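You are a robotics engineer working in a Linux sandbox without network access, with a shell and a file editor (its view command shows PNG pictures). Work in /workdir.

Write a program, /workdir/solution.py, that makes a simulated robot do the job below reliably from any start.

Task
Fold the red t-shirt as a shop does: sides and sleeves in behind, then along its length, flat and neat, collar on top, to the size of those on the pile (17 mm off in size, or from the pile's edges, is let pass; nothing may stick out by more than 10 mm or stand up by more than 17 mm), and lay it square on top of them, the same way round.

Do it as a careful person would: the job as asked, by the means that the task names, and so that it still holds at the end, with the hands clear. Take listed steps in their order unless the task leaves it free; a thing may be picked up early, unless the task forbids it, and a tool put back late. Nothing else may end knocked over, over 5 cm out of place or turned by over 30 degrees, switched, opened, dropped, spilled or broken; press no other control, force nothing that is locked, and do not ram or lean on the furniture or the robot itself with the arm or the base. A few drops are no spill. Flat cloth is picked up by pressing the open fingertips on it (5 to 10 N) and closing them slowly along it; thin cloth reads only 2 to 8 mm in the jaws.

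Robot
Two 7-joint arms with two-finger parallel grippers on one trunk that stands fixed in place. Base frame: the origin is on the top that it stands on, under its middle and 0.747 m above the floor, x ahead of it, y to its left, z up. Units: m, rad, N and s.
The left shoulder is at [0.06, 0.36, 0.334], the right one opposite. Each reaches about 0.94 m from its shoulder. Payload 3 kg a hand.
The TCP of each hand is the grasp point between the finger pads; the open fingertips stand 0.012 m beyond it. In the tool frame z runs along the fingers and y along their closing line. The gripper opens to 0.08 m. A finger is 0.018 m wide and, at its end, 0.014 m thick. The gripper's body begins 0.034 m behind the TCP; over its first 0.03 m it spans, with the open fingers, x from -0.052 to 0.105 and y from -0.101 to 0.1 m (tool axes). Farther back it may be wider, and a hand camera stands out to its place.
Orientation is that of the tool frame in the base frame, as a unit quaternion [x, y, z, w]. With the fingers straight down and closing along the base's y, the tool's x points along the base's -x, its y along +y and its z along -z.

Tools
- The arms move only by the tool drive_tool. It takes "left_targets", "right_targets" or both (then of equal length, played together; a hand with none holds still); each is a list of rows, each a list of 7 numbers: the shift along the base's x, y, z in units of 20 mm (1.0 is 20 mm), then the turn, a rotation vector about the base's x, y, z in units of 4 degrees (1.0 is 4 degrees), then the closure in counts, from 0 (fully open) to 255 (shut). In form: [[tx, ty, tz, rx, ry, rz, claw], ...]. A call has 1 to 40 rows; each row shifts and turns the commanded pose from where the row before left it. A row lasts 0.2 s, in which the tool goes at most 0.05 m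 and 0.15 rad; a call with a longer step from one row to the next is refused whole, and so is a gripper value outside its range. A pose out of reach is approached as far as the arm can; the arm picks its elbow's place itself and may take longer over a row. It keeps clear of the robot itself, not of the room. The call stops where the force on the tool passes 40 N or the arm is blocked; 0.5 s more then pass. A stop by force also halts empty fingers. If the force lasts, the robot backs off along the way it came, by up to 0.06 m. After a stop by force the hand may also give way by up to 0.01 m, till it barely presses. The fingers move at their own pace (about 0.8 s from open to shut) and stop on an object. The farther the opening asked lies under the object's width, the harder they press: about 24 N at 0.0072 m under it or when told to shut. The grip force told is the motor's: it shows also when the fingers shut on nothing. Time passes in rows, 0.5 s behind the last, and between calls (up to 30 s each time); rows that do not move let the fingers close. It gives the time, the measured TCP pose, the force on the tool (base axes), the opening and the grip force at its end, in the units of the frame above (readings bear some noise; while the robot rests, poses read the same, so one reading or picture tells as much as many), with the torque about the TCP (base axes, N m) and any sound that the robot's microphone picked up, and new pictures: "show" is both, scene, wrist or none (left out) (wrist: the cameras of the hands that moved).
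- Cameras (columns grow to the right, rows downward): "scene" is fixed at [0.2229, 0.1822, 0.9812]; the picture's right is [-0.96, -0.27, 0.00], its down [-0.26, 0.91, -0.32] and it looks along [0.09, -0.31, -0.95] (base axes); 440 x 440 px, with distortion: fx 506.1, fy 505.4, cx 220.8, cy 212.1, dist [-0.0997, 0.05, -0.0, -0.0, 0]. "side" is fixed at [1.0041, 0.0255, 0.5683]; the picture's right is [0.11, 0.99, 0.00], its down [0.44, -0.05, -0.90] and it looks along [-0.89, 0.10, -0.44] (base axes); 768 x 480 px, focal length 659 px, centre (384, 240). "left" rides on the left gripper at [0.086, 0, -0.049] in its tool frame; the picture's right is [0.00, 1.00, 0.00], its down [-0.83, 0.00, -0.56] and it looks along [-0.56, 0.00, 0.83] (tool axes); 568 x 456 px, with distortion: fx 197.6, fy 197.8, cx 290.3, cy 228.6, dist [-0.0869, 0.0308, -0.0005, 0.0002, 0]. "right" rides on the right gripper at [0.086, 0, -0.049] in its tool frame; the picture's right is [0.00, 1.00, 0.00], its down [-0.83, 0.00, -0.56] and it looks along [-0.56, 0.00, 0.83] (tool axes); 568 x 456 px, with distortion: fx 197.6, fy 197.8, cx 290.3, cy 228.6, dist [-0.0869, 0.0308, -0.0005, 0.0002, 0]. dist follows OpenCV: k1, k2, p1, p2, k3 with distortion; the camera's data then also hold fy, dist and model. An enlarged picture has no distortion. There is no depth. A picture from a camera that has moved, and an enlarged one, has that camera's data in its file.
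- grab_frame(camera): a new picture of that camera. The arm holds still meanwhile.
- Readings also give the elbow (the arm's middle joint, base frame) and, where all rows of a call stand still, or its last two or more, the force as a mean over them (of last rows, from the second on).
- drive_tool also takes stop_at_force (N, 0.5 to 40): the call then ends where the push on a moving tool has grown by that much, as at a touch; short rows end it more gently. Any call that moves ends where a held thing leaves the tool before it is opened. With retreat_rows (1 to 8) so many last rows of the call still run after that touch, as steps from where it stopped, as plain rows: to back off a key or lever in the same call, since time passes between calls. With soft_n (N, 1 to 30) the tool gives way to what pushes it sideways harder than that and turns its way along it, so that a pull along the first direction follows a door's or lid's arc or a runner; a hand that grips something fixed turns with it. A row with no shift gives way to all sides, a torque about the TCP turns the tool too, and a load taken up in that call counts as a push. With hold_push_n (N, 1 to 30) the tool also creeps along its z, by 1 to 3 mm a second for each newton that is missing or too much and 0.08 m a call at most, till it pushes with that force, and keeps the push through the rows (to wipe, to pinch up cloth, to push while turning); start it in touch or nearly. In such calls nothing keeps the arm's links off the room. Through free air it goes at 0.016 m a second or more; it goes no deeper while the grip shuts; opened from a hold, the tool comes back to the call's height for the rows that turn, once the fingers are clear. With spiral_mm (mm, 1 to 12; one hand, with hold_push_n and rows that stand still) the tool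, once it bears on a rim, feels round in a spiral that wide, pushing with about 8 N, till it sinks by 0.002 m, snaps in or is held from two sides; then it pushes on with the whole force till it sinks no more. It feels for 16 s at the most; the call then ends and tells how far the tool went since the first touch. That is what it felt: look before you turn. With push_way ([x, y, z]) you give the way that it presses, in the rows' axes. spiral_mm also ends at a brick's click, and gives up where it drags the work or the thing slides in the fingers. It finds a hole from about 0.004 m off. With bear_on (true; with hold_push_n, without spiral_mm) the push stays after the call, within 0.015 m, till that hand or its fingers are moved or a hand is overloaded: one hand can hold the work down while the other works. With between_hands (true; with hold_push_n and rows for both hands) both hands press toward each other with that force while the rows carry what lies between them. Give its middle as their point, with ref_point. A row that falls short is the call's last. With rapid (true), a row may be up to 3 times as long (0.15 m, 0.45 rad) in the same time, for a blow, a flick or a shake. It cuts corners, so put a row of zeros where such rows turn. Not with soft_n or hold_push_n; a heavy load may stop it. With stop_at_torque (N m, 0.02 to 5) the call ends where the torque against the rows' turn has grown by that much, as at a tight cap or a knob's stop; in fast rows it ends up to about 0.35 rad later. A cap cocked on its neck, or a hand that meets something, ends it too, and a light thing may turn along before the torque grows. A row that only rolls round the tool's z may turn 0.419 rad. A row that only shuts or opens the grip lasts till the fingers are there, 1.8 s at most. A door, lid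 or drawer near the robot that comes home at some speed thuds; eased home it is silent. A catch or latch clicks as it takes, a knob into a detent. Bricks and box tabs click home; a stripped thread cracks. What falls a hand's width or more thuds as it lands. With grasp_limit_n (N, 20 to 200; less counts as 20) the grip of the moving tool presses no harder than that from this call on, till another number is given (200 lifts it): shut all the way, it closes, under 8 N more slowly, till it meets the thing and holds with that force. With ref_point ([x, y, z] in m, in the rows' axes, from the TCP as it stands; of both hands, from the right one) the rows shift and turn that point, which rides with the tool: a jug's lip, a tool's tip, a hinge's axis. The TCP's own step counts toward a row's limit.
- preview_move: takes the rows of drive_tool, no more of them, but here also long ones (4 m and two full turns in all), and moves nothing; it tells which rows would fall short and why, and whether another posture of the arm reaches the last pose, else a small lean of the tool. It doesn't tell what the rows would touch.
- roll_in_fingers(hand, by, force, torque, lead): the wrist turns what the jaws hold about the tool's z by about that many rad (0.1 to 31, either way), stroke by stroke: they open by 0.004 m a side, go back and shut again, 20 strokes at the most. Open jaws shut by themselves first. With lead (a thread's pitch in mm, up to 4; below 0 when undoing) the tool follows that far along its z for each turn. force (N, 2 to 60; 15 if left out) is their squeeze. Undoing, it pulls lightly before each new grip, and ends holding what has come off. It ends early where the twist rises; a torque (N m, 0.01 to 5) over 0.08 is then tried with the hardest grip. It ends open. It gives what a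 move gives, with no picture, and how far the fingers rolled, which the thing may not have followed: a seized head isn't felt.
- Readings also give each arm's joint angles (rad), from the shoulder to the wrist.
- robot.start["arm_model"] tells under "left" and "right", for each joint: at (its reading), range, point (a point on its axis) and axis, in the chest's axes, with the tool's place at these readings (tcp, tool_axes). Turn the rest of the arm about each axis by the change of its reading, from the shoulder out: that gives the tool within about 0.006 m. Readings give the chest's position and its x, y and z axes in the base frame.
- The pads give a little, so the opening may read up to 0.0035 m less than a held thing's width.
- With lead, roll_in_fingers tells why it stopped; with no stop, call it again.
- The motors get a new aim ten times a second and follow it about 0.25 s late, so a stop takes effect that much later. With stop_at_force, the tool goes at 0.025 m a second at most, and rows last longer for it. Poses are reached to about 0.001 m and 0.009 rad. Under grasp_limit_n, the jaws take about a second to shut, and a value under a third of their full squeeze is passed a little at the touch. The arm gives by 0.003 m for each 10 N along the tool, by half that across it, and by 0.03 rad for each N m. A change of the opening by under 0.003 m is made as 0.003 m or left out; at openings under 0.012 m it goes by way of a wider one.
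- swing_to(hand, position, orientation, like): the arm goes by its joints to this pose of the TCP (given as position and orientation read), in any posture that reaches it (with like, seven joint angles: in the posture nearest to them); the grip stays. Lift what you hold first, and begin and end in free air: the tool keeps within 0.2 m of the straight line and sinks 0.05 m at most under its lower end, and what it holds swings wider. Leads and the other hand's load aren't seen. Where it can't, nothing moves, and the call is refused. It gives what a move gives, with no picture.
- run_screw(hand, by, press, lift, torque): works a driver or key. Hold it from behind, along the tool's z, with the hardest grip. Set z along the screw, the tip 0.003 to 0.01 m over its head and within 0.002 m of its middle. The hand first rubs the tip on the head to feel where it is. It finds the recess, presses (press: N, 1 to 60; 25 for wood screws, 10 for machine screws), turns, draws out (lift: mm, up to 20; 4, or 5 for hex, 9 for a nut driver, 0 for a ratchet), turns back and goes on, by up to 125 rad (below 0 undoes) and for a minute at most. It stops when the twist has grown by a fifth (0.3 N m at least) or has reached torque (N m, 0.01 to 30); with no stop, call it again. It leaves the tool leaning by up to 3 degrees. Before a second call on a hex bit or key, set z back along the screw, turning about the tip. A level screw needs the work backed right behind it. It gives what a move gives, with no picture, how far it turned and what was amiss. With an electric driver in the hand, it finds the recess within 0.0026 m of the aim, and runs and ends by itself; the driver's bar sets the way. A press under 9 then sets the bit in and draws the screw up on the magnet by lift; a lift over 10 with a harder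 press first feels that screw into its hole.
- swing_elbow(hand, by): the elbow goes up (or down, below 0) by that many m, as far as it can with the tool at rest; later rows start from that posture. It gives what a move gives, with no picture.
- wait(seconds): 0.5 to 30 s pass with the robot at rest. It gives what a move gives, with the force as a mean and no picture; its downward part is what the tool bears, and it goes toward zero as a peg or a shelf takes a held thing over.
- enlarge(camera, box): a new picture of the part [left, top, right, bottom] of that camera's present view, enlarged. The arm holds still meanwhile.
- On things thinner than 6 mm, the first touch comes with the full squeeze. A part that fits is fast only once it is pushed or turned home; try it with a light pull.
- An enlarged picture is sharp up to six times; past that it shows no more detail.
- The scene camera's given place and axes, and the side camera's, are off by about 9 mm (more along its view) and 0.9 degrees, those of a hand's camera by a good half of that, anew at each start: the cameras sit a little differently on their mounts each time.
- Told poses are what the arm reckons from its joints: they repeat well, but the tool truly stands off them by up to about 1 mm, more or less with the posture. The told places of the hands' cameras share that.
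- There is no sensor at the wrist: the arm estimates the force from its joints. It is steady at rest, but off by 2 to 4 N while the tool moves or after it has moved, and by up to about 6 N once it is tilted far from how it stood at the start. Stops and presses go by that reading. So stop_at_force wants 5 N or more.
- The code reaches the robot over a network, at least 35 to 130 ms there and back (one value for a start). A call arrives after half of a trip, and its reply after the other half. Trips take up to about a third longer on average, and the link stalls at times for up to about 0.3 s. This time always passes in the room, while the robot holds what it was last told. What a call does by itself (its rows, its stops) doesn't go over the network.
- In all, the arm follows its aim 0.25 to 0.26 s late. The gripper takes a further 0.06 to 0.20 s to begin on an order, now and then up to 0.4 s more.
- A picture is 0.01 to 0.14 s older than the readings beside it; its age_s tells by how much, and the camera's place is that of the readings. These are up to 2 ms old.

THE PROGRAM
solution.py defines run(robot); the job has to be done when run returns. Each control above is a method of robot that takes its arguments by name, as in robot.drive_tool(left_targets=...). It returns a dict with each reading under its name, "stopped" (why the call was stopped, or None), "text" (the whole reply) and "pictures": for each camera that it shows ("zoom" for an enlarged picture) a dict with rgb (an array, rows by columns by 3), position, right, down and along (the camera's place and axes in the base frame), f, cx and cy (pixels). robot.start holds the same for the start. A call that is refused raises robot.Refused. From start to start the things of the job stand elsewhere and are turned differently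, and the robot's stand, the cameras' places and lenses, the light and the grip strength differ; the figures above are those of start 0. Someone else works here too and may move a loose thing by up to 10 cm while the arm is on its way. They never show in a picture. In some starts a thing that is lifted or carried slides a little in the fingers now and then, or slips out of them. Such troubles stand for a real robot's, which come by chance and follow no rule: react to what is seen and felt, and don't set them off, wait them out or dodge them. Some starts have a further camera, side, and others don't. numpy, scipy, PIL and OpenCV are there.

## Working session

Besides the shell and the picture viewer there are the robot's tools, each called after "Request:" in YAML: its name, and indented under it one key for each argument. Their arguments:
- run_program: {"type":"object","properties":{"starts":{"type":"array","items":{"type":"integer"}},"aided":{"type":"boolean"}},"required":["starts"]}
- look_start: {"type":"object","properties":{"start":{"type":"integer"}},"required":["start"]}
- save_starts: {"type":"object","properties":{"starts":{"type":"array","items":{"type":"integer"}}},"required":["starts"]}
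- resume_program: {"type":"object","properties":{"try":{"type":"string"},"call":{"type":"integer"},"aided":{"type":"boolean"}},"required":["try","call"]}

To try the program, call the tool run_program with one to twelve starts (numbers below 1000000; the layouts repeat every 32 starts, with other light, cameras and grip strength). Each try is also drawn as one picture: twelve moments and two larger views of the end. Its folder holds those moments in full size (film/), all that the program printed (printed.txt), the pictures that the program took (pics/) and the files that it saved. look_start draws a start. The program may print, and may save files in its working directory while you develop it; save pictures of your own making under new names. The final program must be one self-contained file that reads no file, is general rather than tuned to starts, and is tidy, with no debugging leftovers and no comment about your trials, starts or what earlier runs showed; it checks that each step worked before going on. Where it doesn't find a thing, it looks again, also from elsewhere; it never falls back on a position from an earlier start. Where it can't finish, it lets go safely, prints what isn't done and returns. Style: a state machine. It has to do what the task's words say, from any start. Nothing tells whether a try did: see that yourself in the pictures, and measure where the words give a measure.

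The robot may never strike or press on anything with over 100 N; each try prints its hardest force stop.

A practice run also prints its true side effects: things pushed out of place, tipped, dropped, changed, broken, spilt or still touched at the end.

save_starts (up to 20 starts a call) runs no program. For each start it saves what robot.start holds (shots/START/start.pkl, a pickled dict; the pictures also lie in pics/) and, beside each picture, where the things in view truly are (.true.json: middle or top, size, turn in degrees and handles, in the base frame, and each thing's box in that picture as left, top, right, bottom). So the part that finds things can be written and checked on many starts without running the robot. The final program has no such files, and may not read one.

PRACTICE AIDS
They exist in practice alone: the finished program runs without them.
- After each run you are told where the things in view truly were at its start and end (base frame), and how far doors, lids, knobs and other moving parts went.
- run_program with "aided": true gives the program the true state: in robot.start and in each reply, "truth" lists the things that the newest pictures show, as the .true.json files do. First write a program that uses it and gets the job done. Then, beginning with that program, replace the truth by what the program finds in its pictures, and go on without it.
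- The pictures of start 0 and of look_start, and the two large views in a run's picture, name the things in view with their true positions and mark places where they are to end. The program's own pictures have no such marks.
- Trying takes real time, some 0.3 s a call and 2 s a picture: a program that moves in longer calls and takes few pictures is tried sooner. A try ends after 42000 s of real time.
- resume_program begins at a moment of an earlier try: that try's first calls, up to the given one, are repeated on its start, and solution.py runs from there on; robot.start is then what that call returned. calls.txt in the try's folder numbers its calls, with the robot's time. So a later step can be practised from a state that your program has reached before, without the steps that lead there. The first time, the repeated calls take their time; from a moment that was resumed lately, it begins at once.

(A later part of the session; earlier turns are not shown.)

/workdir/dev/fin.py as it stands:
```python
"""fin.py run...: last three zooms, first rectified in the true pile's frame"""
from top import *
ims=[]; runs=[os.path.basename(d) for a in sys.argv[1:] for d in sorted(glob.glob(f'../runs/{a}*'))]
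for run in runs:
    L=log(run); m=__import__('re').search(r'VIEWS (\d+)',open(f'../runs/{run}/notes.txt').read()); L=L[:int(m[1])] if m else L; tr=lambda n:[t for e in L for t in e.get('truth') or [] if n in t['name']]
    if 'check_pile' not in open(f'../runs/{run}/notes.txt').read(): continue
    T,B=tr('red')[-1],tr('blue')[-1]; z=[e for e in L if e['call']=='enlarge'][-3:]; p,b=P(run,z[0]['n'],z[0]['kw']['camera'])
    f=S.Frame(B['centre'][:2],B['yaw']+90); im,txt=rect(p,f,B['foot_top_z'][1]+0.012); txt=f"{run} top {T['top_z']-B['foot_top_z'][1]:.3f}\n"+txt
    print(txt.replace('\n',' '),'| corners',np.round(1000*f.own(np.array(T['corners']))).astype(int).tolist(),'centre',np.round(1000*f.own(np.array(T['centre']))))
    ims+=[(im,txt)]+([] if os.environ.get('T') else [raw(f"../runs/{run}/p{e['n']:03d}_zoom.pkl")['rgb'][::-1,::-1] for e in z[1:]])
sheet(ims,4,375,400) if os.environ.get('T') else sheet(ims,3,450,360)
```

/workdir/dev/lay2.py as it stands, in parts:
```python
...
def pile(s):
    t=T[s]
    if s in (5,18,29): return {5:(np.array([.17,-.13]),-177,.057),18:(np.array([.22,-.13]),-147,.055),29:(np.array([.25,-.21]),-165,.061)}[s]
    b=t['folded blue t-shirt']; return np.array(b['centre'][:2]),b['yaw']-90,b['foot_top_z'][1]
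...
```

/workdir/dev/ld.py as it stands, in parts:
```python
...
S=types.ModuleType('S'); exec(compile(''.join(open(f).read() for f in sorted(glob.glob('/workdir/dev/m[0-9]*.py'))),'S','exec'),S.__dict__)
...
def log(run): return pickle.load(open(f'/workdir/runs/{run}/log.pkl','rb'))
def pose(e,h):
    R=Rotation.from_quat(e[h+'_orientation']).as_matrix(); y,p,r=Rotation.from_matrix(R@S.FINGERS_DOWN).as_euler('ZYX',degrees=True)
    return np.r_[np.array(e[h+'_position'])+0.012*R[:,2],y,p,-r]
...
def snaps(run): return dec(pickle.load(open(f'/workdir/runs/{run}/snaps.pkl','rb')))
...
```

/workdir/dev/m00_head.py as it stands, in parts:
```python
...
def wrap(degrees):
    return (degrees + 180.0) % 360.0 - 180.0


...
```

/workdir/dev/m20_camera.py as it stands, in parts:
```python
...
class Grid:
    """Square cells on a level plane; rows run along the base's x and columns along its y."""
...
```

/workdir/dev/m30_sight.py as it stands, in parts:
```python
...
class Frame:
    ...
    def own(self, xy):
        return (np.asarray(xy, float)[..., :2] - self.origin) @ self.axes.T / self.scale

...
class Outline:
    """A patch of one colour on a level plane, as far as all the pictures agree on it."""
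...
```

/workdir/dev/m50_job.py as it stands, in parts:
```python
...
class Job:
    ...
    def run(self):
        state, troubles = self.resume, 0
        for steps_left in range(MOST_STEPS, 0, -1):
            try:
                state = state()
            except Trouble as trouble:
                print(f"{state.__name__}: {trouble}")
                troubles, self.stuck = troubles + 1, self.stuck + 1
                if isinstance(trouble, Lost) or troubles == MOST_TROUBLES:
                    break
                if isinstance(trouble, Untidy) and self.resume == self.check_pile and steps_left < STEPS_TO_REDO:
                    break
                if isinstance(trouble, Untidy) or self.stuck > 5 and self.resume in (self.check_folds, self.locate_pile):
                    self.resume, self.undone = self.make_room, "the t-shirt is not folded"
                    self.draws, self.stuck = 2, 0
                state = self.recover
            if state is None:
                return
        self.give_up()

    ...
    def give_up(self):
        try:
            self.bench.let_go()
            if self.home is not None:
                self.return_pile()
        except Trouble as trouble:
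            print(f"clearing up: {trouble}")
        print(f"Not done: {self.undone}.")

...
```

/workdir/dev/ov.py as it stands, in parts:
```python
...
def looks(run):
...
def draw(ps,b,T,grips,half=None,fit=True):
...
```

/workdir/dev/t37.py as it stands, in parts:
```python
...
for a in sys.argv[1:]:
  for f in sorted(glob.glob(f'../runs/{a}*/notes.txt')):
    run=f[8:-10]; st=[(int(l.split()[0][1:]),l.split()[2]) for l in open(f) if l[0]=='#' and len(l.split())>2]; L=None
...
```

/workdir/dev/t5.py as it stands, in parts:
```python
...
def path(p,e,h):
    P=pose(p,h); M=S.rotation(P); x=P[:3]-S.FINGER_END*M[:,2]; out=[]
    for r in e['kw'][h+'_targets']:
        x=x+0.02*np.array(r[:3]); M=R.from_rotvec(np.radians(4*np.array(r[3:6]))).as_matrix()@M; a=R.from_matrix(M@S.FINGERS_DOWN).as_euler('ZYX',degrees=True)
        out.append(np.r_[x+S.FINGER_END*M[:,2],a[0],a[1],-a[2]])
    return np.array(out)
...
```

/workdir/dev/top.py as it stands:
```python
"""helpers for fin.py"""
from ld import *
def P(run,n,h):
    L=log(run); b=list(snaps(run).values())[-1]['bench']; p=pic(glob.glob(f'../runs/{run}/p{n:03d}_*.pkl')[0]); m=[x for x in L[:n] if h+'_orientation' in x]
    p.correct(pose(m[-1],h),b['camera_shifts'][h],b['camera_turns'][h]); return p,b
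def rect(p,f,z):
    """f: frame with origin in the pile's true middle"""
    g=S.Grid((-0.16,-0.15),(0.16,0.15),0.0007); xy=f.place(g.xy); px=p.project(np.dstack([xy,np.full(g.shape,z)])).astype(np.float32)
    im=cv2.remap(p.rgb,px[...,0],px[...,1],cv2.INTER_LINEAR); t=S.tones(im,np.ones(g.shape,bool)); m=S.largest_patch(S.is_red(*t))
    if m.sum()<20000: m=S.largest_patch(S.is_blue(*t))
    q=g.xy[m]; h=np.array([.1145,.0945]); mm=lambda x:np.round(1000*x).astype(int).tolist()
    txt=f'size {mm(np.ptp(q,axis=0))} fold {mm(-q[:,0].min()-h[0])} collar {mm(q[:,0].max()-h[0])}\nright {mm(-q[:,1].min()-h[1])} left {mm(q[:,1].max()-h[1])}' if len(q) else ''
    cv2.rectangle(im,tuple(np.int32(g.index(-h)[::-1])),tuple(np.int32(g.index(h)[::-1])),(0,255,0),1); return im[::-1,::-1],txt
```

```bash
cd /workdir/dev; cat m10_motion.py
```

```text
# ----------------------------------------------------------------------------------------------
# Arms: kinematics, clearance and motion
#
# A pose is six numbers: the place of the fingertips, then yaw, pitch and roll in degrees. With all
# angles zero the fingers point down and close along y, and the camera is on the side of the robot.
# Pitch tips the wrist away from the camera, roll tips it along the closing line.
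# ----------------------------------------------------------------------------------------------

FINGER_END = 0.012
FINGERS_DOWN = np.diag([-1.0, 1.0, -1.0])
# Balls round the wrist, gripper, camera and fingers, in the tool frame: x, y, z, radius.
HAND_BALLS = np.array([
    [0, 0, -0.235, 0.055], [0, 0, -0.185, 0.055], [0, 0, -0.13, 0.062],
    [0, 0.07, -0.068, 0.038], [0, -0.07, -0.068, 0.038], [0, 0.025, -0.068, 0.038],
    [0, -0.025, -0.068, 0.038], [-0.032, 0, -0.066, 0.026], [0.05, 0, -0.08, 0.025],
    [0.086, 0, -0.058, 0.025], [0, 0.03, -0.015, 0.024], [0, -0.03, -0.015, 0.024]])
# The lowest corners of the gripper's body and camera, in the tool frame.
HAND_CORNERS = np.array([[x, side * y, -0.034] for side in (1, -1)
                         for x, y in ((-0.052, 0.02), (-0.025, 0.1), (0.025, 0.1), (0.105, 0.025))])
LINK_RADII = np.array([0.085, 0.075, 0.07, 0.07, 0.07, 0.068, 0.068, 0.068, 0.065] + [0.052] * 6)
BALL_RADII = np.concatenate([LINK_RADII, HAND_BALLS[:, 3]])
BALL_LINKS = [0, 0, 0, 0, 1, 1, 2, 2, 3] + [4] * 6 + [6] * len(HAND_BALLS)
COLUMN, MOVING, FOREARM, HAND = slice(0, 4), slice(4, None), slice(9, len(LINK_RADII)), slice(len(LINK_RADII), None)
# The camera mast on the robot's stand, as balls: x, y, z, radius.
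MAST_BALLS = np.array([[0, 0, 0.03, 0.06], [0.03, 0, 0.09, 0.04]]
                      + [[-0.02 - 0.1 * z, 0, z, 0.04] for z in np.arange(0.12, 0.95, 0.07)])


def rotation(poses):
    """Orientation matrices of poses."""
    angles = np.asarray(poses)[..., 3:] * [1, 1, -1]
    matrices = Rotation.from_euler("ZYX", angles.reshape(-1, 3), degrees=True).as_matrix() @ FINGERS_DOWN
    return matrices.reshape(angles.shape[:-1] + (3, 3))


def ball_gap(a, radii_a, b, radii_b):
    """Least gap between two sets of balls; leading axes are kept."""
    square = (a * a).sum(-1)[..., :, None] + (b * b).sum(-1)[..., None, :] - 2 * a @ np.swapaxes(b, -1, -2)
    return (np.sqrt(np.maximum(square, 0)) - radii_a[:, None] - radii_b).min(axis=(-1, -2))


class Arm:
    """Kinematics of one arm, from the model that the robot tells. Works on many postures at once."""

    def __init__(self, model, chest):
        self.zero = np.array(model["at"])
        self.limits = np.array(model["range"])
        self.limits[3, 0] = 0.75  # a stretched elbow counts as the joint's end
        points, axes = np.array(model["point"]) + chest, np.array([unit(a) for a in model["axis"]])
        self.foot, self.sense = points[0, :2], np.sign(axes[0, 2])
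        self.joints = np.stack([np.c_[points, np.ones(7)], np.c_[axes, np.zeros(7)]], -1)
        self.twists = np.zeros((7, 4, 4))
        self.twists[:, :3, :3] = np.cross(np.eye(3), axes[:, None])
        self.twists[:, :3, 3] = np.cross(points, axes)
        self.squares = self.twists @ self.twists
        self.tool = np.eye(4)
        self.tool[:3, :3] = Rotation.from_matrix(np.array(model["tool_axes"]).T).as_matrix()
        self.tool[:3, 3] = np.array(model["tcp"]) + chest
        shoulder, elbow, wrist = points[1], points[3], points[4]
        fore = axes[4] * np.sign(axes[4] @ (wrist - elbow))
        balls = [at(shoulder, 0.08), at(shoulder, 0.2), shoulder + 0.055 * axes[1], shoulder - 0.055 * axes[1],
                 (shoulder + points[2]) / 2, 0.8 * points[2] + 0.2 * shoulder,
                 elbow + 0.045 * axes[3], elbow - 0.045 * axes[3], wrist - 0.27 * fore]
        balls += [wrist - back * fore + side * wide * axes[5]
                  for back, wide in ((0.17, 0.05), (0.085, 0.065), (0.0, 0.065)) for side in (1, -1)]
        balls += list(self.tool[:3, 3] + HAND_BALLS[:, :3] @ self.tool[:3, :3].T)
        self.ball_points = np.c_[balls, np.ones(len(balls))][..., None]

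    def frames(self, q):
        turned = (q - self.zero)[..., None, None]
        frames = np.eye(4) + np.sin(turned) * self.twists + (1 - np.cos(turned)) * self.squares
        for i in range(1, 7):
            frames[..., i, :, :] = frames[..., i - 1, :, :] @ frames[..., i, :, :]
        return frames

    def balls(self, q):
        return (self.frames(q)[..., BALL_LINKS, :3, :] @ self.ball_points)[..., 0]

    def slack(self, q):
        """How far each joint is from its nearer end, and the arm from having shoulder and wrist straight at once."""
        bent = 0.6 * np.hypot(q[..., 1:2], q[..., 5:6]) + 0.04
        return np.concatenate([np.minimum(q - self.limits[:, 0], self.limits[:, 1] - q), bent], -1)

    def follow(self, q, paths, rounds):
        """Joint angles along paths of poses, reached by the least joint motion as the robot does it."""
        rots = rotation(paths)
        places = paths[..., :3] - FINGER_END * rots[..., 2]
        q = np.tile(q, (len(paths), 1))
        joints, misses = np.empty(paths.shape[:2] + (7,)), np.empty(paths.shape[:2])
        for step in range(paths.shape[1]):
            for _ in range(rounds):
                frames = self.frames(q)
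                tool = frames[:, 6] @ self.tool
                spin = rots[:, step] @ np.swapaxes(tool[:, :3, :3], 1, 2)
                error = np.concatenate([places[:, step] - tool[:, :3, 3],
                                        (spin[:, [2, 0, 1], [1, 2, 0]] - spin[:, [1, 2, 0], [2, 0, 1]]) / 2], 1)
                lines = frames[:, :, :3] @ self.joints
                lever, axes = tool[:, None, :3, 3] - lines[..., 0], lines[..., 1]
                jacobian = np.concatenate([axes[..., [1, 2, 0]] * lever[..., [2, 0, 1]]
                                           - axes[..., [2, 0, 1]] * lever[..., [1, 2, 0]], axes], 2)
                pull = np.linalg.solve(np.swapaxes(jacobian, 1, 2) @ jacobian + 1e-4 * np.eye(6), error[..., None])
                q = q + np.clip((jacobian @ pull)[..., 0], -0.6, 0.6)
            joints[:, step], misses[:, step] = q, np.linalg.norm(error, axis=1)
        return joints, misses

    def posture(self, pose, swivel=0.0):
        """Easy joint angles for a pose, with the elbow swung aside by about so many rad."""
        bearing = heading(pose[:2] - self.foot)
        roll = self.limits[6].mean() + math.radians(
            wrap(self.sense * (bearing - pose[3]) - math.degrees(self.limits[6].mean())))
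        seed = np.array([self.sense * math.radians(bearing) - 0.9 * swivel, 0.3, swivel, 2.2, 0.0, 1.0, roll])
        return self.follow(seed, pose[None, None], 12)[0][0, 0]


class Way:
    """A waypoint of one hand.

    Without a place the hand stays where it is. Without a yaw it keeps the one it has, plus spin.
    give tells by how many degrees yaw, pitch and roll may depart from these wishes at little cost;
    with give=None the whole orientation stays as it was, but for spin. lean tips the wrist along
    the base's x and y by so many degrees, whatever the yaw.
    """

    def __init__(self, tip=None, yaw=None, pitch=0.0, roll=0.0, give=None, spin=0.0, lean=(0.0, 0.0),
                 claw=None, rows=1, speed=0.24):
        self.tip, self.yaw, self.pitch, self.roll, self.give = tip, yaw, pitch, roll, give
        self.spin, self.lean, self.claw, self.rows, self.speed = spin, lean, claw, rows, speed


EXACT, FREE = (0, 0, 0), (60, 40, 30)
# What has to be left to each limit: to be at ease, the step that makes a unit of strain, in a plan, and at the least.
MARGINS = {"reach": (0.18, 0.06, 0.04, 0.02), "aim": (-0.02, 0.01, -0.006, -0.008), "room": (0.035, 0.012, 0.008, -0.004),
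           "gap": (0.035, 0.01, 0.014, 0.0), "floor": (0.014, 0.005, 0.002, 0.0)}
# Where a swing may end short of its goal: how much farther apart, what share of the way back to rest, and how much higher.
DETOURS = ((0, 0, 0), (0.05, 0, 0.12), (0.12, 0, 0.2), (0.1, 0.5, 0.1), (0, 1, 0), (0.1, 1, 0.1))
# First guesses of the search for orientations: shares of the give in yaw, pitch and roll of both hands.
SCATTER = np.random.default_rng(0).normal(0.0, 0.5, (48, 6))


def rest_place(hand):
    return np.array([0.42, 0.2 * SIDE[hand], 0.36])


class Stance:
    """What a hand is told, and the joint angles that go with it."""

    def __init__(self, pose, claw, q):
        self.pose, self.claw, self.q = pose, claw, q


class Plan:
    """The chosen one of several moves: its number, cost and waypoints, and the stances at the first of them."""

    def __init__(self, index, cost, ways, first):
        self.index, self.cost, self.ways, self.first = index, cost, ways, first


class Body:
    """Moves the hands along waypoints, choosing their orientations so that the arms reach and keep clear."""

    def __init__(self, robot):
        self.robot = robot
        chest = np.array(robot.start["chest position"])
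        self.arms = {h: Arm(robot.start["arm_model"][h], chest) for h in HANDS}
        self.walls = [(np.array([-1.0, 0.0]), 0.2)]
        self.table = -0.005
        self.pile = None
        self.last = robot.start
        self.now = {h: Stance(np.zeros(6), 0 if self.opening(h) > 0.02 else SHUT, None) for h in HANDS}
        self.take_reading(robot.start, HANDS)

    def opening(self, hand):
        return self.last[hand + "_opening"]

    def measured(self, hand):
        """The pose that the hand has, as against the one it is told."""
        matrix = Rotation.from_quat(self.last[hand + "_orientation"]).as_matrix()
        yaw, pitch, roll = Rotation.from_matrix(matrix @ FINGERS_DOWN).as_euler("ZYX", degrees=True)
        return np.r_[self.last[hand + "_position"] + FINGER_END * matrix[:, 2], yaw, pitch, -roll]

    def tip(self, hand):
        return self.measured(hand)[:3]

    def fell_short(self):
        return "out of reach" in self.last["text"]

    def take_reading(self, reply, reset=()):
        self.last = reply
        for hand, old in self.now.items():
            pose = old.pose
            if hand in reset:
                pose = self.measured(hand)
                pose[3] = old.pose[3] + wrap(pose[3] - old.pose[3])
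            self.now[hand] = Stance(pose, old.claw, np.array(reply[hand + "_joint angles"]))

    def room(self, balls):
        """The gaps from an arm's balls to the walls, to the mast, and from its hand and forearm to its own column."""
        moving, radii = balls[..., MOVING, :], BALL_RADII[MOVING]
        gaps = [(far - moving[..., :2] @ normal - radii).min(-1) for normal, far in self.walls]
        gaps.append(ball_gap(moving, radii, MAST_BALLS[:, :3], MAST_BALLS[:, 3]))
        gaps += [ball_gap(balls[..., link, :], BALL_RADII[link] + more, balls[..., COLUMN, :], BALL_RADII[COLUMN])
                 for link, more in ((HAND, 0.0), (FOREARM, 0.022))]
        return np.stack(gaps, -1)

    def margins(self, paths, start, rounds):
        """Follows paths on the model. Gives the joint angles and, for each step, what is left to each limit."""
        joints, balls, left = {}, {}, {}
        for hand, arm in self.arms.items():
            if hand not in paths:
                balls[hand] = arm.balls(start[hand].q)
                continue
            q, misses = arm.follow(start[hand].q, paths[hand], rounds)
            joints[hand], balls[hand] = q, arm.balls(q)
            corners = paths[hand][..., None, :3] + (HAND_CORNERS - FINGER_END * UP) @ np.swapaxes(
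                rotation(paths[hand]), -1, -2)
            floor = corners[..., 2] - np.minimum(self.table, paths[hand][..., 2:3])
            if self.pile is not None:
                floor = np.minimum(floor, self.pile.distance(corners))
            left.update({(hand, "reach"): arm.slack(q), (hand, "aim"): -misses[..., None],
                         (hand, "room"): self.room(balls[hand]), (hand, "floor"): floor})
        left["other", "gap"] = ball_gap(balls["left"], BALL_RADII, balls["right"], BALL_RADII)[..., None]
        return joints, left

    def keys(self, hand, pose, ways):
        """The wished poses from this one on, and for each open choice how it changes them."""
        poses, choices = [pose], []
        for i, way in enumerate(ways, 1):
            pose = pose.copy()
            pose[:3] = pose[:3] if way.tip is None else way.tip
            pose[3] = (pose[3] if way.yaw is None else way.yaw) + way.spin
            if way.give is not None:
                outward = pose[:2] - self.arms[hand].foot
                lean = np.interp(norm(outward), [0.15, 0.22, 0.32, 0.45, 0.7, 0.8, 0.9], [40, 28, 14, 0, 0, -15, -45])
                easy = lean * direction(heading(outward) - pose[3]) * (np.array(way.give[1:]) >= 20)
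                pose[4:] = easy + [way.pitch, way.roll] + norm(way.lean) * direction(heading(way.lean) - pose[3])
                for column, give in enumerate(way.give, 3):
                    if give:
                        effect = np.zeros((len(ways) + 1, 6))
                        for j in range(i, len(ways) + 1):
                            later = ways[j - 1]
                            if j > i and (later.yaw is not None if column == 3 else later.give is not None):
                                break
                            effect[j, column] = give
                        choices.append((column - 3, effect))
            poses.append(pose)
        return np.array(poses), choices

    @staticmethod
    def blend(counts):
        """The matrix that spreads key poses evenly over so many steps each."""
        marks = np.concatenate([i + np.arange(1, n + 1) / n for i, n in enumerate(counts)])
        return np.maximum(0, 1 - np.abs(marks[:, None] - np.arange(len(counts) + 1)))

    @staticmethod
    def evened(ways):
        length = max(len(w) for w in ways.values())
        return {h: list(w) + [Way()] * (length - len(w)) for h, w in ways.items()}

    def arrange(self, ways, start=None, rounds=7):
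        """Settles the open orientations. Gives the cost and waypoints with nothing left open."""
        start, ways = start or self.now, self.evened(ways)
        keys, effects = {}, []
        for hand in ways:
            keys[hand], choices = self.keys(hand, start[hand].pose, ways[hand])
            effects += [(hand, *choice) for choice in choices]
        count = len(effects)
        basis = {h: np.array([e * (owner == h) for owner, _, e in effects]).reshape(count, *keys[h].shape) for h in ways}
        steps = np.max([np.maximum(np.linalg.norm(np.diff(k[:, :3], axis=0), axis=1) / 0.07,
                                   np.abs(np.diff(k[:, 3:], axis=0)).max(axis=1) / 25) for k in keys.values()], axis=0)
        opened = np.any([[bool(w.give and any(w.give)) for w in ways[h]] for h in ways], axis=0)
        blend = self.blend(np.maximum(np.ceil(steps), 1 + opened).astype(int))

        def strains(x):
            paths = {h: blend @ (keys[h] + np.tensordot(x, basis[h], 1)) for h in ways}
            joints, left = self.margins(paths, start, 2)
            parts = [np.maximum(0, MARGINS[kind][0] - value) / MARGINS[kind][1] for (_, kind), value in left.items()]
            for hand, q in joints.items():
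                parts += [np.diff(q, axis=1) / 1.2, q[:, -1:, 2] / 1.5]
            return np.concatenate([x] + [p.reshape(len(x), -1) for p in parts], axis=1)

        x = np.zeros(count)
        cost = float((strains(x[None]) ** 2).sum())
        if cost > 12 and count:
            groups = [3 * HANDS.index(hand) + column for hand, column, _ in effects]
            trials = np.vstack([x, SCATTER[:, groups]])
            costs = (strains(trials) ** 2).sum(axis=1)
            x, cost = trials[costs.argmin()], float(costs.min())
        for _ in range(rounds if count and cost > 1 else 0):
            probe = strains(x + np.vstack([np.zeros(count), 0.02 * np.eye(count)]))
            slope = (probe[1:] - probe[0]) / 0.02
            trials = np.array([x - np.linalg.solve(slope @ slope.T + damping * np.eye(count), slope @ probe[0])
                               for damping in (0.0, 1.0, 4.0, 16.0, 64.0, 256.0, 2000.0, 20000.0)])
            costs = (strains(trials) ** 2).sum(axis=1)
            gain = cost - costs.min()
            if gain > 0:
                x, cost = trials[costs.argmin()], float(costs.min())
            if gain < 0.05 + 0.01 * cost:
                break
        settled = {}
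        for hand in ways:
            poses = (keys[hand] + np.tensordot(x, basis[hand], 1))[1:]
            settled[hand] = [Way(p[:3], *p[3:], EXACT, claw=w.claw, rows=w.rows, speed=w.speed)
                             for p, w in zip(poses, ways[hand])]
        return cost, settled

    def rows(self, ways, start=None, strict=False):
        """One stance for each row of the move, checked on the model. Raises NoWay.

        Unless strict, a limit that is passed already at the start may stay so.
        """
        start, ways = start or self.now, self.evened(ways)
        keys = {h: self.keys(h, start[h].pose, w)[0] for h, w in ways.items()}
        counts = np.max([[max(way.rows, norm(step[:3]) / (0.2 * way.speed), norm(step[3:]) / 8.0) - 1e-6
                          for way, step in zip(ways[h], np.diff(keys[h], axis=0))] for h in ways], axis=0)
        counts = np.ceil(counts).astype(int)
        paths = {h: np.vstack([k[:1], self.blend(counts) @ k])[None] for h, k in keys.items()}
        joints, left = self.margins(paths, start, 3 if strict else 7)
        for (hand, kind), value in left.items():
            _, step, planned, least = MARGINS[kind]
            short = (value[0] < (planned if strict else np.minimum(least, value[0, 0] - step / 5))).any(axis=1)
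            if short.any():
                place = paths.get(hand, next(iter(paths.values())))[0, short.argmax(), :3]
                raise NoWay(f"not enough {kind} for the {hand} arm near {np.round(place, 2)}")
        stances = {}
        for hand in ways:
            claw, claws = start[hand].claw, []
            for way, n in zip(ways[hand], counts):
                claw = claw if way.claw is None else way.claw
                claws += [claw] * n
            stances[hand] = [Stance(*s) for s in zip(paths[hand][0, 1:], claws, joints[hand][0, 1:])]
        return stances

    def foresee(self, ways, start=None):
        """The stances of both hands after these waypoints. Raises NoWay."""
        start = start or self.now
        stances = self.rows(ways, start)
        return {h: stances[h][-1] if h in stances else start[h] for h in HANDS}

    def plan(self, options, enough=14.0):
        """Chooses among moves that begin with the hands empty: a later one only where it is much easier. Raises NoWay."""
        best, why = None, NoWay("there is no move to choose from")
        for swivel in (0.0, 0.5, -0.5):
            for index, ways in enumerate(options):
                start = dict(self.now)
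                for hand, (first, *_) in ways.items():
                    pose = self.keys(hand, start[hand].pose, [first])[0][1]
                    start[hand] = Stance(pose, start[hand].claw, self.arms[hand].posture(pose, swivel))
                cost, settled = self.arrange(ways, start)
                if best is None or cost < 0.8 * best.cost:
                    try:
                        start = self.foresee({h: w[:1] for h, w in settled.items()}, start)
                        self.rows(settled, start, strict=True)
                    except NoWay as refusal:
                        why = refusal
                        continue
                    best = Plan(index, cost, settled, {h: start[h] for h in ways})
                    if cost < enough:
                        return best
            if best is not None and best.cost < 4 * enough:
                break
        if best is None:
            raise why
        return best

    def swing_room(self, stances, order):
        """The least clearance while the arms swing by their joints to these stances, one after the other."""
        now, gaps = dict(self.now), []
        for hand in order:
            balls = self.arms[hand].balls(np.linspace(now[hand].q, stances[hand].q, 14)[1:])
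            others = self.arms[OTHER[hand]].balls(now[OTHER[hand]].q)
            gaps += [self.room(balls).min(), ball_gap(balls, BALL_RADII, others, BALL_RADII).min(),
                     (balls[:, HAND, 2] - BALL_RADII[HAND]).min() - self.table - 0.05]
            if self.pile is not None:
                gaps.append((self.pile.distance(balls[:, HAND]) - BALL_RADII[HAND]).min())
            now[hand] = stances[hand]
        return min(gaps)

    def swing_routes(self, first):
        """Stances from which the hands can go straight to these, each with the order to swing there in."""
        middle = np.mean([stance.pose[:3] for stance in first.values()], axis=0)
        start = {**self.now, **first}
        for give, (apart, back, up) in itertools.product((None, FREE), DETOURS):
            ways = {h: [Way((1 - back) * s.pose[:3] + back * rest_place(h) + apart * unit(s.pose[:3] - middle) + up * UP, give=give)]
                    for h, s in first.items()}
            try:
                stances = self.foresee(self.arrange(ways, start)[1], start)
            except NoWay:
                continue
            order = max(itertools.permutations(first), key=lambda hands: self.swing_room(stances, hands))
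            if self.swing_room(stances, order) > 0.003:
                yield stances, order

    def begin(self, plan):
        """Takes the hands to a plan's first waypoints: straight where that leaves the arms at ease, else by swings."""
        for hand, stance in plan.first.items():
            self.now[hand].pose[3] += 360 * round((stance.pose[3] - self.now[hand].pose[3]) / 360)
        first = {h: w[:1] for h, w in plan.ways.items()}
        with contextlib.suppress(NoWay):
            self.rows(plan.ways, self.foresee(first), strict=True)
            if self.arrange(plan.ways)[0] < 1.3 * plan.cost + 8:
                return self.move(first)
        for route in self.swing_routes(plan.first):
            with contextlib.suppress(NoWay):
                stopped = self.swing(*route)
                arrived = all(norm(self.now[h].pose[:3] - w[0].tip) < 0.005 for h, w in first.items())
                return stopped if stopped or arrived else self.move(first)
        self.rows(plan.ways)
        return self.move(first)

    def swing(self, stances, order):
        for hand in order:
            pose, matrix = stances[hand].pose, rotation(stances[hand].pose)
            try:
                reply = self.robot.swing_to(hand=hand, position=(pose[:3] - FINGER_END * matrix[:, 2]).tolist(),
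                                            orientation=Rotation.from_matrix(matrix).as_quat().tolist(),
                                            like=stances[hand].q.tolist())
            except self.robot.Refused as refusal:
                raise NoWay(f"the {hand} arm can't swing there") from refusal
            self.now[hand].pose = pose.copy()
            self.take_reading(reply, (hand,))
            if reply["stopped"]:
                return reply["stopped"]
        return None

    def raise_elbows(self, hands):
        """Frees those of the arms that have come too close to the robot's body."""
        for hand in [h for h in hands if re.search(h + " hand out of reach.*body", self.last["text"])]:
            with contextlib.suppress(self.robot.Refused):
                self.take_reading(self.robot.swing_elbow(hand=hand, by=0.06), (hand,))

    def move(self, ways, jolts=0, **options):
        """Drives the hands along the waypoints. Gives the reason where the move was stopped, else None.

        The move goes on after a row that fell a little short, and after so many stops by force.
        """
        if any(w.give and any(w.give) for hand in ways for w in ways[hand]):
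            ways = self.arrange(ways)[1]
        stances = self.rows(ways)
        while any(stances.values()):
            reply = self.drive({hand: rows[:40] for hand, rows in stances.items()}, options)
            jolt = re.search(r"row (\d+).*passed its limit", reply["stopped"] or "")
            short = re.search(r"out of reach.*row (\d+)", reply["text"])
            self.take_reading(reply, ways if reply["stopped"] or short else ())
            done, jolts = int(jolt[1]) - 1 if jolt else int(short[1]) if short else 40, jolts - bool(jolt)
            offs = np.abs([self.tip(hand) - rows[:max(done, 1)][-1].pose[:3] for hand, rows in stances.items()])
            if reply["stopped"] and not (jolt and jolts >= 0 and (offs < [0.035, 0.035, 0.006]).all()):
                return reply["stopped"]
            if short and offs.max() > 0.035:
                return "a hand fell short"
            stances = {hand: rows[done:] for hand, rows in stances.items()}
        return None

    def drive(self, stances, options):
        call = dict(options)
        for hand, rows in stances.items():
            poses = np.array([s.pose for s in [self.now[hand]] + rows])
            rots = rotation(poses)
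            shifts = np.diff(poses[:, :3] - FINGER_END * rots[..., 2], axis=0)
            spins = Rotation.from_matrix(rots[1:] @ np.swapaxes(rots[:-1], 1, 2)).as_rotvec()
            if np.linalg.norm(shifts, axis=1).max() > 0.0499 or np.linalg.norm(spins, axis=1).max() > 0.149:
                call["rapid"] = True
            call[hand + "_targets"] = [[*map(float, shift / 0.02), *map(float, np.degrees(spin) / 4), int(s.claw)]
                                       for shift, spin, s in zip(shifts, spins, rows)]
            self.now[hand] = rows[-1]
        return self.robot.drive_tool(**call)
```

View /workdir/v/a.png

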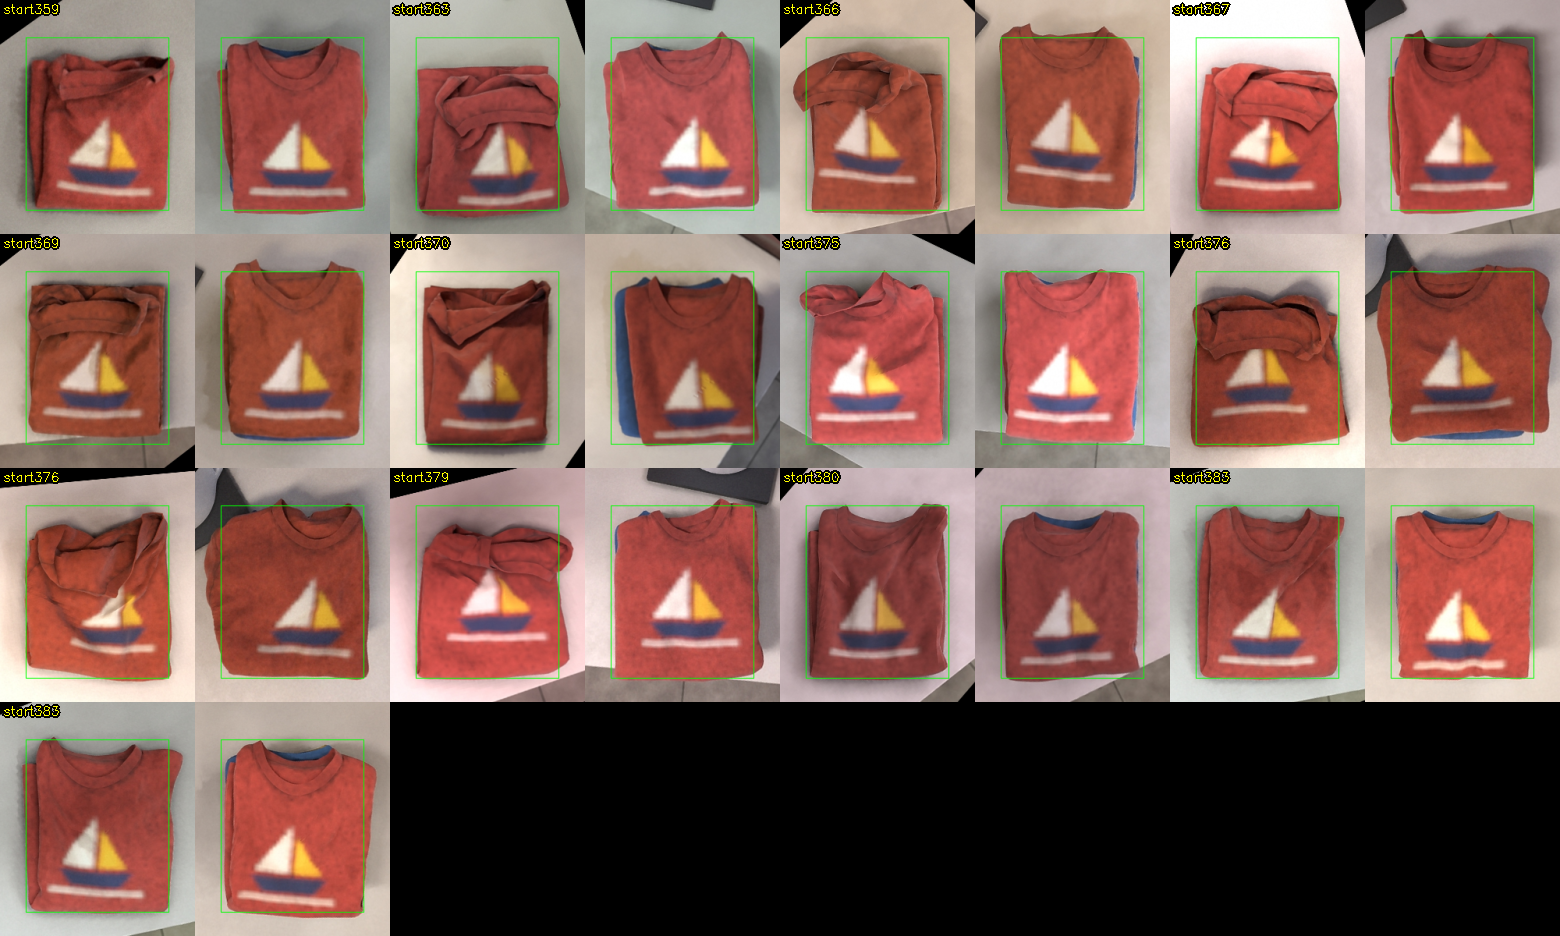

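```bash
cd /workdir/dev; cat ov.py | head -60; cat t1.py; ls
```

```text
"""ov.py run... : every look of these runs, rectified, with outline, truth and the following pinch"""
from ld import *
def looks(run):
    L=log(run); sn=snaps(run); out=[]
    for i,e in enumerate(L):
        if e['call']=='enlarge' and L[i-1]['call']=='enlarge' :
            k=max([k for k in sn if k<=e['n']],default=min(sn)); b=sn[k]['bench']; ps=[]
            for j in(i-1,i):
                h=L[j]['kw']['camera']; p=pic(f'/workdir/runs/{run}/p{j+1:03d}_zoom.pkl'); m=[x for x in L[:j] if h+'_orientation' in x]
                if m: p.correct(pose(m[-1],h),b['camera_shifts'][h],b['camera_turns'][h] if 'camera_turns' in b else np.zeros(3))
                ps.append(p)
            T=[t for x in L[:i+1] for t in x.get('truth') or [] if t['name']=='red t-shirt']
            grips=[]
            for x in L[i+1:]:
                if x['call']=='enlarge': break
                hs=[h for h in S.HANDS if x['kw'].get(h+'_targets') and x['kw'][h+'_targets'][-1][6]==255]
                if hs: grips=[pose(x,h) for h in hs]; break
            out.append((e['n'],ps,b,T[-1] if T else None,grips))
    return out
def draw(ps,b,T,grips,half=None,fit=True):
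    tb=b['table']; z=tb.height+0.005
    r=S.Outline(ps,S.is_red,z,tb,S.Grid(*S.WORK_AREA,0.005)); lo,hi=r.points.min(0),r.points.max(0); half=half or (hi-lo).max()/2+0.04; c=(lo+hi)/2
    o=S.Outline(ps,S.is_red,z,tb,S.Grid(lo-.05,hi+.05,0.0015)); g=S.Grid(c-half,c+half,half/300)
    p=min(ps,key=lambda p:S.norm(p.position[:2]-c)); im=g.flatten(p,z)[0].copy()
    px=lambda xy:np.int32(g.index(xy)[...,::-1]*8)
    for k in cv2.findContours(o.mask.astype(np.uint8),0,1)[0]: cv2.polylines(im,[px(o.grid.low+k[:,0,::-1]*o.grid.cell)],1,(0,255,0),1,cv2.LINE_AA,3)
    if T:
        for i,q in enumerate(T['own_corners']+[T['neck']]): cv2.circle(im,tuple(px(q[:2])),24,(0,0,255),-1,8,3)
    for P in grips:
        d=S.direction(P[3]+90)*0.018; cv2.line(im,tuple(px(P[:2]-d)),tuple(px(P[:2]+d)),(0,255,255),2,8,3)
    im=np.ascontiguousarray(im[::-1,::-1])
    if T:
        for i,q in enumerate(T['own_corners']+[T['neck']]): cv2.putText(im,'0123N'[i],tuple(600-px(q[:2])//8+4),0,0.6,(0,0,255),2)
    return im,o
if __name__=='__main__':
    ims=[]
    for a in sys.argv[2:]:
        run,*sel=a.split(':'); ls=looks(run)
        for n,ps,b,T,grips in ([ls[int(i)] for i in sel[0].split(',') if -len(ls)<=int(i)<len(ls)] if sel else ls[1:]):
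            im,o=draw(ps,b,T,grips); ims.append((im,f'{run} #{n} A{o.area:.3f}'+(f" open {T['lies_open']} top {T['top_z']-b['table'].height:.3f}" if T else '')))
    c=int(sys.argv[1]); w=min(600,1500//c); sheet(ims,c,w,w)
from ld import *
run=sys.argv[1]; L=log(run); a,b=map(int,sys.argv[2:4]); sn=snaps(run); tb=sn[max(sn)]['bench']['table']; print('table',tb.height)
for e in L[a-1:b]:
    if e['call']!='drive_tool': continue
    s=f"{e['n']} t{e['t']:.1f}"
    for h in S.HANDS:
        if e['kw'].get(h+'_targets'):
            P=pose(e,h); s+=f" | {h[0]} n{len(e['kw'][h+'_targets'])} {np.round(P[:2],3)} z{P[2]-tb.height:.4f} {np.round(P[3:]).astype(int)} F{e[h+'_ft_force']} o{e[h+'_opening']}"
    print(s)
all.sh
base0.py
c1.py
c10.py
c11.py
c12.py
c13.py
c2.py
c3.py
c4.py
c5.py
c6.py
c7.py
c8.py
c9.py
calls.py
ce.py
ce2.py
cs.py
ct.py
ct2.py
d1.py
dbg.py
dry.py
e1.py
e10.py
e11.py
e12.py
e13.py
e14.py
e15.py
e16.py
e17.py
e18.py
e19.py
e2.py
e20.py
e3.py
e4.py
e5.py
e6.py
e7.py
e8.py
e9.py
e_.py
ed.py
edges.pkl
fake.py
fin.py
fo.py
fs.py
hem.py
kin0.py
lay2.py
lays.py
ld.py
lm.py
m00_head.py
m10_motion.py
m20_camera.py
m30_sight.py
m40_hands.py
m50_job.py
map1.py
mk.py
mk.sh
mkl.py
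old
old_laying_fold.txt
old_laying_side.txt
old_m50_hemfold.txt
ov.py
pc.py
pk.py
place.py
pr.py
ps.py
r.sh
rect.py
rope.py
rp.py
sheet.py
show.sh
sm.sh
some.sh
st.py
t1.py
t10.py
t11.py
t12.py
t13.py
t14.py
t15.py
t16.py
t17.py
t18.py
t19.py
t2.py
t20.py
t21.py
t22.py
t23.py
t24.py
t25.py
t26.py
t27.py
t28.py
t29.py
t3.py
t30.py
t31.py
t32.py
t33.py
t34.py
t35.py
t36.py
t37.py
t4.py
t5.py
t6.py
t7.py
t8.py
t9.py
top.py
truth0.pkl
v5.sh
vis.py
world.py
x_dev.py
x_exp.py
x_run.py
zs.py
```

```bash
cd /workdir/dev; cat > t38.py <<'E'
"""every lay: pinch skew, release offset, packet/result widths and offsets at fold and collar end"""
from ov import *
from top import P
runs=[os.path.basename(d) for a in sys.argv[1:] for d in sorted(glob.glob(f'../runs/{a}*'))]
def band(own,a,b):
    y=own[(own[:,0]>a)&(own[:,0]<b),1]; return (round(500*(y.max()+y.min())),round(1000*np.ptp(y))) if len(y) else (0,0)
for run in runs:
    try: sn=snaps(run); L=log(run)
    except Exception as x: continue
    LK=None
    for k in [k for k in sn if sn[k]['state']=='carry']:
      try:
        LK=LK or looks(run); n,ps,b,T,grips=[x for x in LK if x[0]<=k+4][-1]; o=draw(ps,b,T,grips)[1]; f=sn[k]['job']['frame']; pile=sn[k]['bench']['pile']
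        k2=min([q for q in sn if q>k and sn[q]['state'] in('recover','finish','return_pile')],default=None)
        if k2 is None or not any(k<q<k2 and sn[q]['state']=='check_pile' for q in sn): continue
        k1=min(q for q in sn if q>k and sn[q]['state']=='check_pile')
        e=[e for e in L[:k2+3] if e['call']=='enlarge'][-1]; p,_=P(run,e['n'],e['kw']['camera'])
        r=S.Outline([p],S.is_red,pile.top+.011,b['table'],S.Grid(pile.middle-.2,pile.middle+.2,.0015)); own=pile.frame.own(r.points); q=f.own(o.points)
        es=[e for e in L[k:k1] if e['call']=='drive_tool' and any(e['kw'].get(h+'_targets') and e['kw'][h+'_targets'][-1][6]==255 for h in S.HANDS)]
        hs=[h for h in S.HANDS if es[0]['kw'].get(h+'_targets')]
        A=[pose(es[0],h) for h in hs]; B=[pose(es[-1],h) for h in hs]
        print(f"{run[:3]} {run[9:]:>3} turn{S.wrap(pile.frame.angle-f.angle):4.0f} skew{[round((a[3]-f.angle)%180-90) for a in A]} end{[round((a[3]-pile.frame.angle)%180-90) for a in B]} y{1000*np.mean([pile.frame.own(a[:2])[1] for a in B]):3.0f} o{[round(1000*es[0][h+'_opening']) for h in hs]} pk{band(q,.02,.07)}{band(q,.09,.13)}{band(q,.15,.2)} res{band(own,.02,.07)}{band(own,.09,.13)}{band(own,.15,.2)} x{1000*own[:,0].min():.0f},{1000*own[:,0].max():.0f}".replace(', ',','))
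      except Exception as x: print(run,k,repr(x)[:60])
E
python3 t38.py 07[3-9]
```

```text
073 160 turn -10 skew[-17,-3] end[-12,-3] y -1 o[10,12] pk(-1,187)(-2,185)(0,181) res(-5,194)(6,197)(16,182) x3,230
073 169 turn -80 skew[-2,9] end[6,44] y -2 o[12,11] pk(-1,183)(0,180)(-1,177) res(4,186)(6,194)(6,197) x-5,207
074 192 turn  -8 skew[-11,-2] end[-11,-3] y  0 o[10,10] pk(0,176)(2,172)(1,168) res(0,175)(-1,181)(-1,191) x-3,236
074 194 turn  95 skew[25,2] end[26,1] y -1 o[8,10] pk(1,183)(0,175)(-1,168) res(-6,194)(-10,203)(-20,202) x4,234
074 196 turn  89 skew[2,5] end[2,7] y -1 o[19,17] pk(-1,184)(1,181)(0,179) res(-1,184)(-5,191)(-8,197) x8,226
074 200 turn  33 skew[-2,2] end[-2,2] y -0 o[10,14] pk(0,170)(0,171)(1,168) res(3,170)(7,180)(7,183) x-2,236
074 211 turn  -7 skew[1,3] end[2,3] y  0 o[13,12] pk(0,169)(1,171)(0,168) res(-3,176)(-3,185)(-10,180) x-6,237
076 262 turn -11 skew[4,0] end[3,0] y  1 o[9,11] pk(0,177)(0,173)(-1,163) res(0,182)(7,185)(10,184) x-4,226
076 267 turn -20 skew[0,5] end[-5,7] y -1 o[10,8] pk(2,188)(1,185)(-2,179) res(4,208)(-3,211)(-16,199) x2,235
076 270 turn -35 skew[-7,-2] end[-6,2] y -1 o[11,10] pk(1,184)(2,182)(-2,174) res(0,184)(3,191)(6,194) x4,229
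076 271 turn -12 skew[5] end[5] y -1 o[8] pk(0,178)(1,174)(0,171) res(2,180)(8,189)(15,190) x-7,230
077 293 turn  36 skew[0,-5] end[-1,-15] y  0 o[11,12] pk(1,175)(-1,178)(-4,172) res(-1,190)(-2,201)(-5,208) x-9,234
077 299 turn -63 skew[-14,-10] end[-14,-10] y -1 o[10,9] pk(2,191)(-1,182)(-3,174) res(9,196)(11,198)(7,204) x4,236
077 301 turn  23 skew[-3,0] end[-4,2] y -0 o[19,17] pk(0,174)(-1,177)(0,171) res(2,177)(4,182)(2,185) x-4,239
077 303 turn -98 skew[-8,-9] end[-7,-13] y -1 o[10,8] pk(-1,169)(-1,166)(-3,159) res(8,174)(8,186)(11,194) x0,233
077 306 turn  36 skew[3,2] end[1,7] y  0 o[18,20] pk(1,165)(-1,166)(-2,166) res(0,163)(1,170)(2,176) x-4,240
077 309 turn  26 skew[1,-4] end[1,-1] y -1 o[11,11] pk(0,174)(0,171)(-1,170) res(-5,181)(5,185)(9,188) x-6,234
077 313 turn  26 skew[-8,11] end[-1,17] y -1 o[9,11] pk(-1,179)(-1,177)(1,173) res(-1,181)(-1,179)(-3,178) x1,235
077 315 turn  24 skew[-3,2] end[2,7] y -1 o[11,15] pk(0,178)(0,175)(-2,173) res(-4,182)(-6,181)(-6,183) x-2,229
077 316 turn  76 skew[27,1] end[30,-1] y  0 o[9,9] pk(1,173)(0,174)(1,171) res(-4,186)(-11,191)(-12,192) x3,235
078 321 turn -24 skew[1,7] end[-1,9] y  2 o[11,11] pk(0,173)(1,172)(2,172) res(-1,182)(-3,183)(-5,186) x-8,223
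078 323 turn  12 skew[-2,-4] end[-2,-7] y -2 o[10,13] pk(1,172)(0,173)(-3,171) res(2,174)(2,181)(0,183) x-4,234
078 327 turn  12 skew[-1,-4] end[-2,-2] y -2 o[19,18] pk(0,177)(1,173)(-1,163) res(0,177)(8,175)(14,180) x3,246
078 330 turn -74 skew[-2,-4] end[-4,-5] y -3 o[10,10] pk(0,175)(0,171)(-1,168) res(-1,175)(-6,183)(-9,177) x-9,227
078 330 turn  12 skew[6,7] end[8,15] y  6 o[10,10] pk(0,178)(-1,175)(-1,170) res(10,192)(-1,196)(-6,199) x1,240
078 332 turn  36 skew[-2,4] end[-2,5] y  1 o[12,12] pk(0,160)(1,164)(1,162) res(0,165)(0,168)(4,171) x-6,234
078 332 turn  23 skew[-4,4] end[-4,5] y  0 o[10,11] pk(1,164)(0,166)(-1,166) res(1,176)(-6,174)(-7,172) x-6,239
078 336 turn  24 skew[-6,-3] end[-8,-6] y -4 o[18,20] pk(0,173)(-1,173)(-1,172) res(-5,180)(-9,187)(-11,181) x-7,215
078 340 turn  -1 skew[-3,3] end[-3,4] y -1 o[11,10] pk(3,179)(1,176)(-3,179) res(0,190)(3,201)(5,207) x-1,237
078 342 turn -37 skew[-2,4] end[-10,8] y  0 o[20,19] pk(-1,174)(-1,174)(1,171) res(4,173)(6,173)(9,175) x-6,231
078 346 turn  24 skew[0,0] end[-3,4] y -1 o[17,17] pk(0,175)(0,170)(-4,165) res(-2,178)(-2,174)(-1,171) x-7,225
078 349 turn   1 skew[4,-1] end[5,0] y  2 o[9,10] pk(0,179)(1,177)(1,173) res(-1,186)(-3,189)(-3,194) x-10,226
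078 350 turn  11 skew[-1,0] end[-1,-3] y  0 o[9,11] pk(0,168)(0,166)(0,164) res(-5,175)(-4,180)(-4,180) x0,229
079 359 turn  22 skew[-5,-9] end[-8,-8] y -6 o[11,12] pk(-1,168)(1,173)(1,170) res(-4,177)(-3,188)(1,190) x-5,219
079 363 turn -57 skew[-9,-5] end[-12,-5] y -6 o[19,17] pk(-5,192)(-1,179)(3,169) res(-4,190)(0,193)(6,190) x1,227
079 366 turn  -8 skew[0,2] end[2,5] y  1 o[11,8] pk(-1,161)(1,168)(3,172) res(1,161)(1,168)(3,178) x2,237
079 367 turn -96 skew[-4,-9] end[-5,-11] y -6 o[10,11] pk(-1,178)(-1,173)(-2,165) res(0,185)(1,187)(2,184) x-4,230
079 369 turn -24 skew[0,1] end[0,1] y  0 o[8,8] pk(0,166)(1,169)(-1,171) res(-1,172)(-1,178)(-2,180) x8,235
079 370 turn -82 skew[-11,-36] end[-10,-43] y-21 o[10,10] pk(0,159)(1,160)(1,163) res(-17,159)(-16,168)(-15,177) x-1,217
079 375 turn -24 skew[3,5] end[3,6] y  2 o[19,17] pk(1,170)(1,173)(1,169) res(3,165)(2,174)(0,173) x2,222
079 376 turn  31 skew[0,1] end[-1,5] y -0 o[12,14] pk(-6,194)(-1,183)(0,179) res(-9,205)(-6,217)(-1,219) x4,229
079 376 turn -24 skew[-9,-1] end[-10,-1] y -4 o[18,17] pk(0,180)(0,183)(0,174) res(1,196)(6,209)(7,210) x-1,228
079 379 turn  24 skew[-6,3] end[-4,9] y -2 o[9,12] pk(1,174)(-1,173)(-1,164) res(-9,190)(-6,185)(-6,183) x-4,230
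079 380 turn  12 skew[0,1] end[0,1] y  1 o[10,10] pk(-2,176)(-2,178)(-1,178) res(2,170)(4,175)(2,174) x-4,214
079 383 turn  11 skew[-6,-3] end[-6,-3] y -4 o[11,12] pk(1,172)(1,172)(2,164) res(-3,169)(-4,174)(-4,178) x-2,212
079 383 turn  13 skew[-7,-4] end[-7,-4] y -4 o[12,11] pk(1,176)(2,179)(0,189) res(-4,182)(-7,189)(-11,194) x-7,219
```

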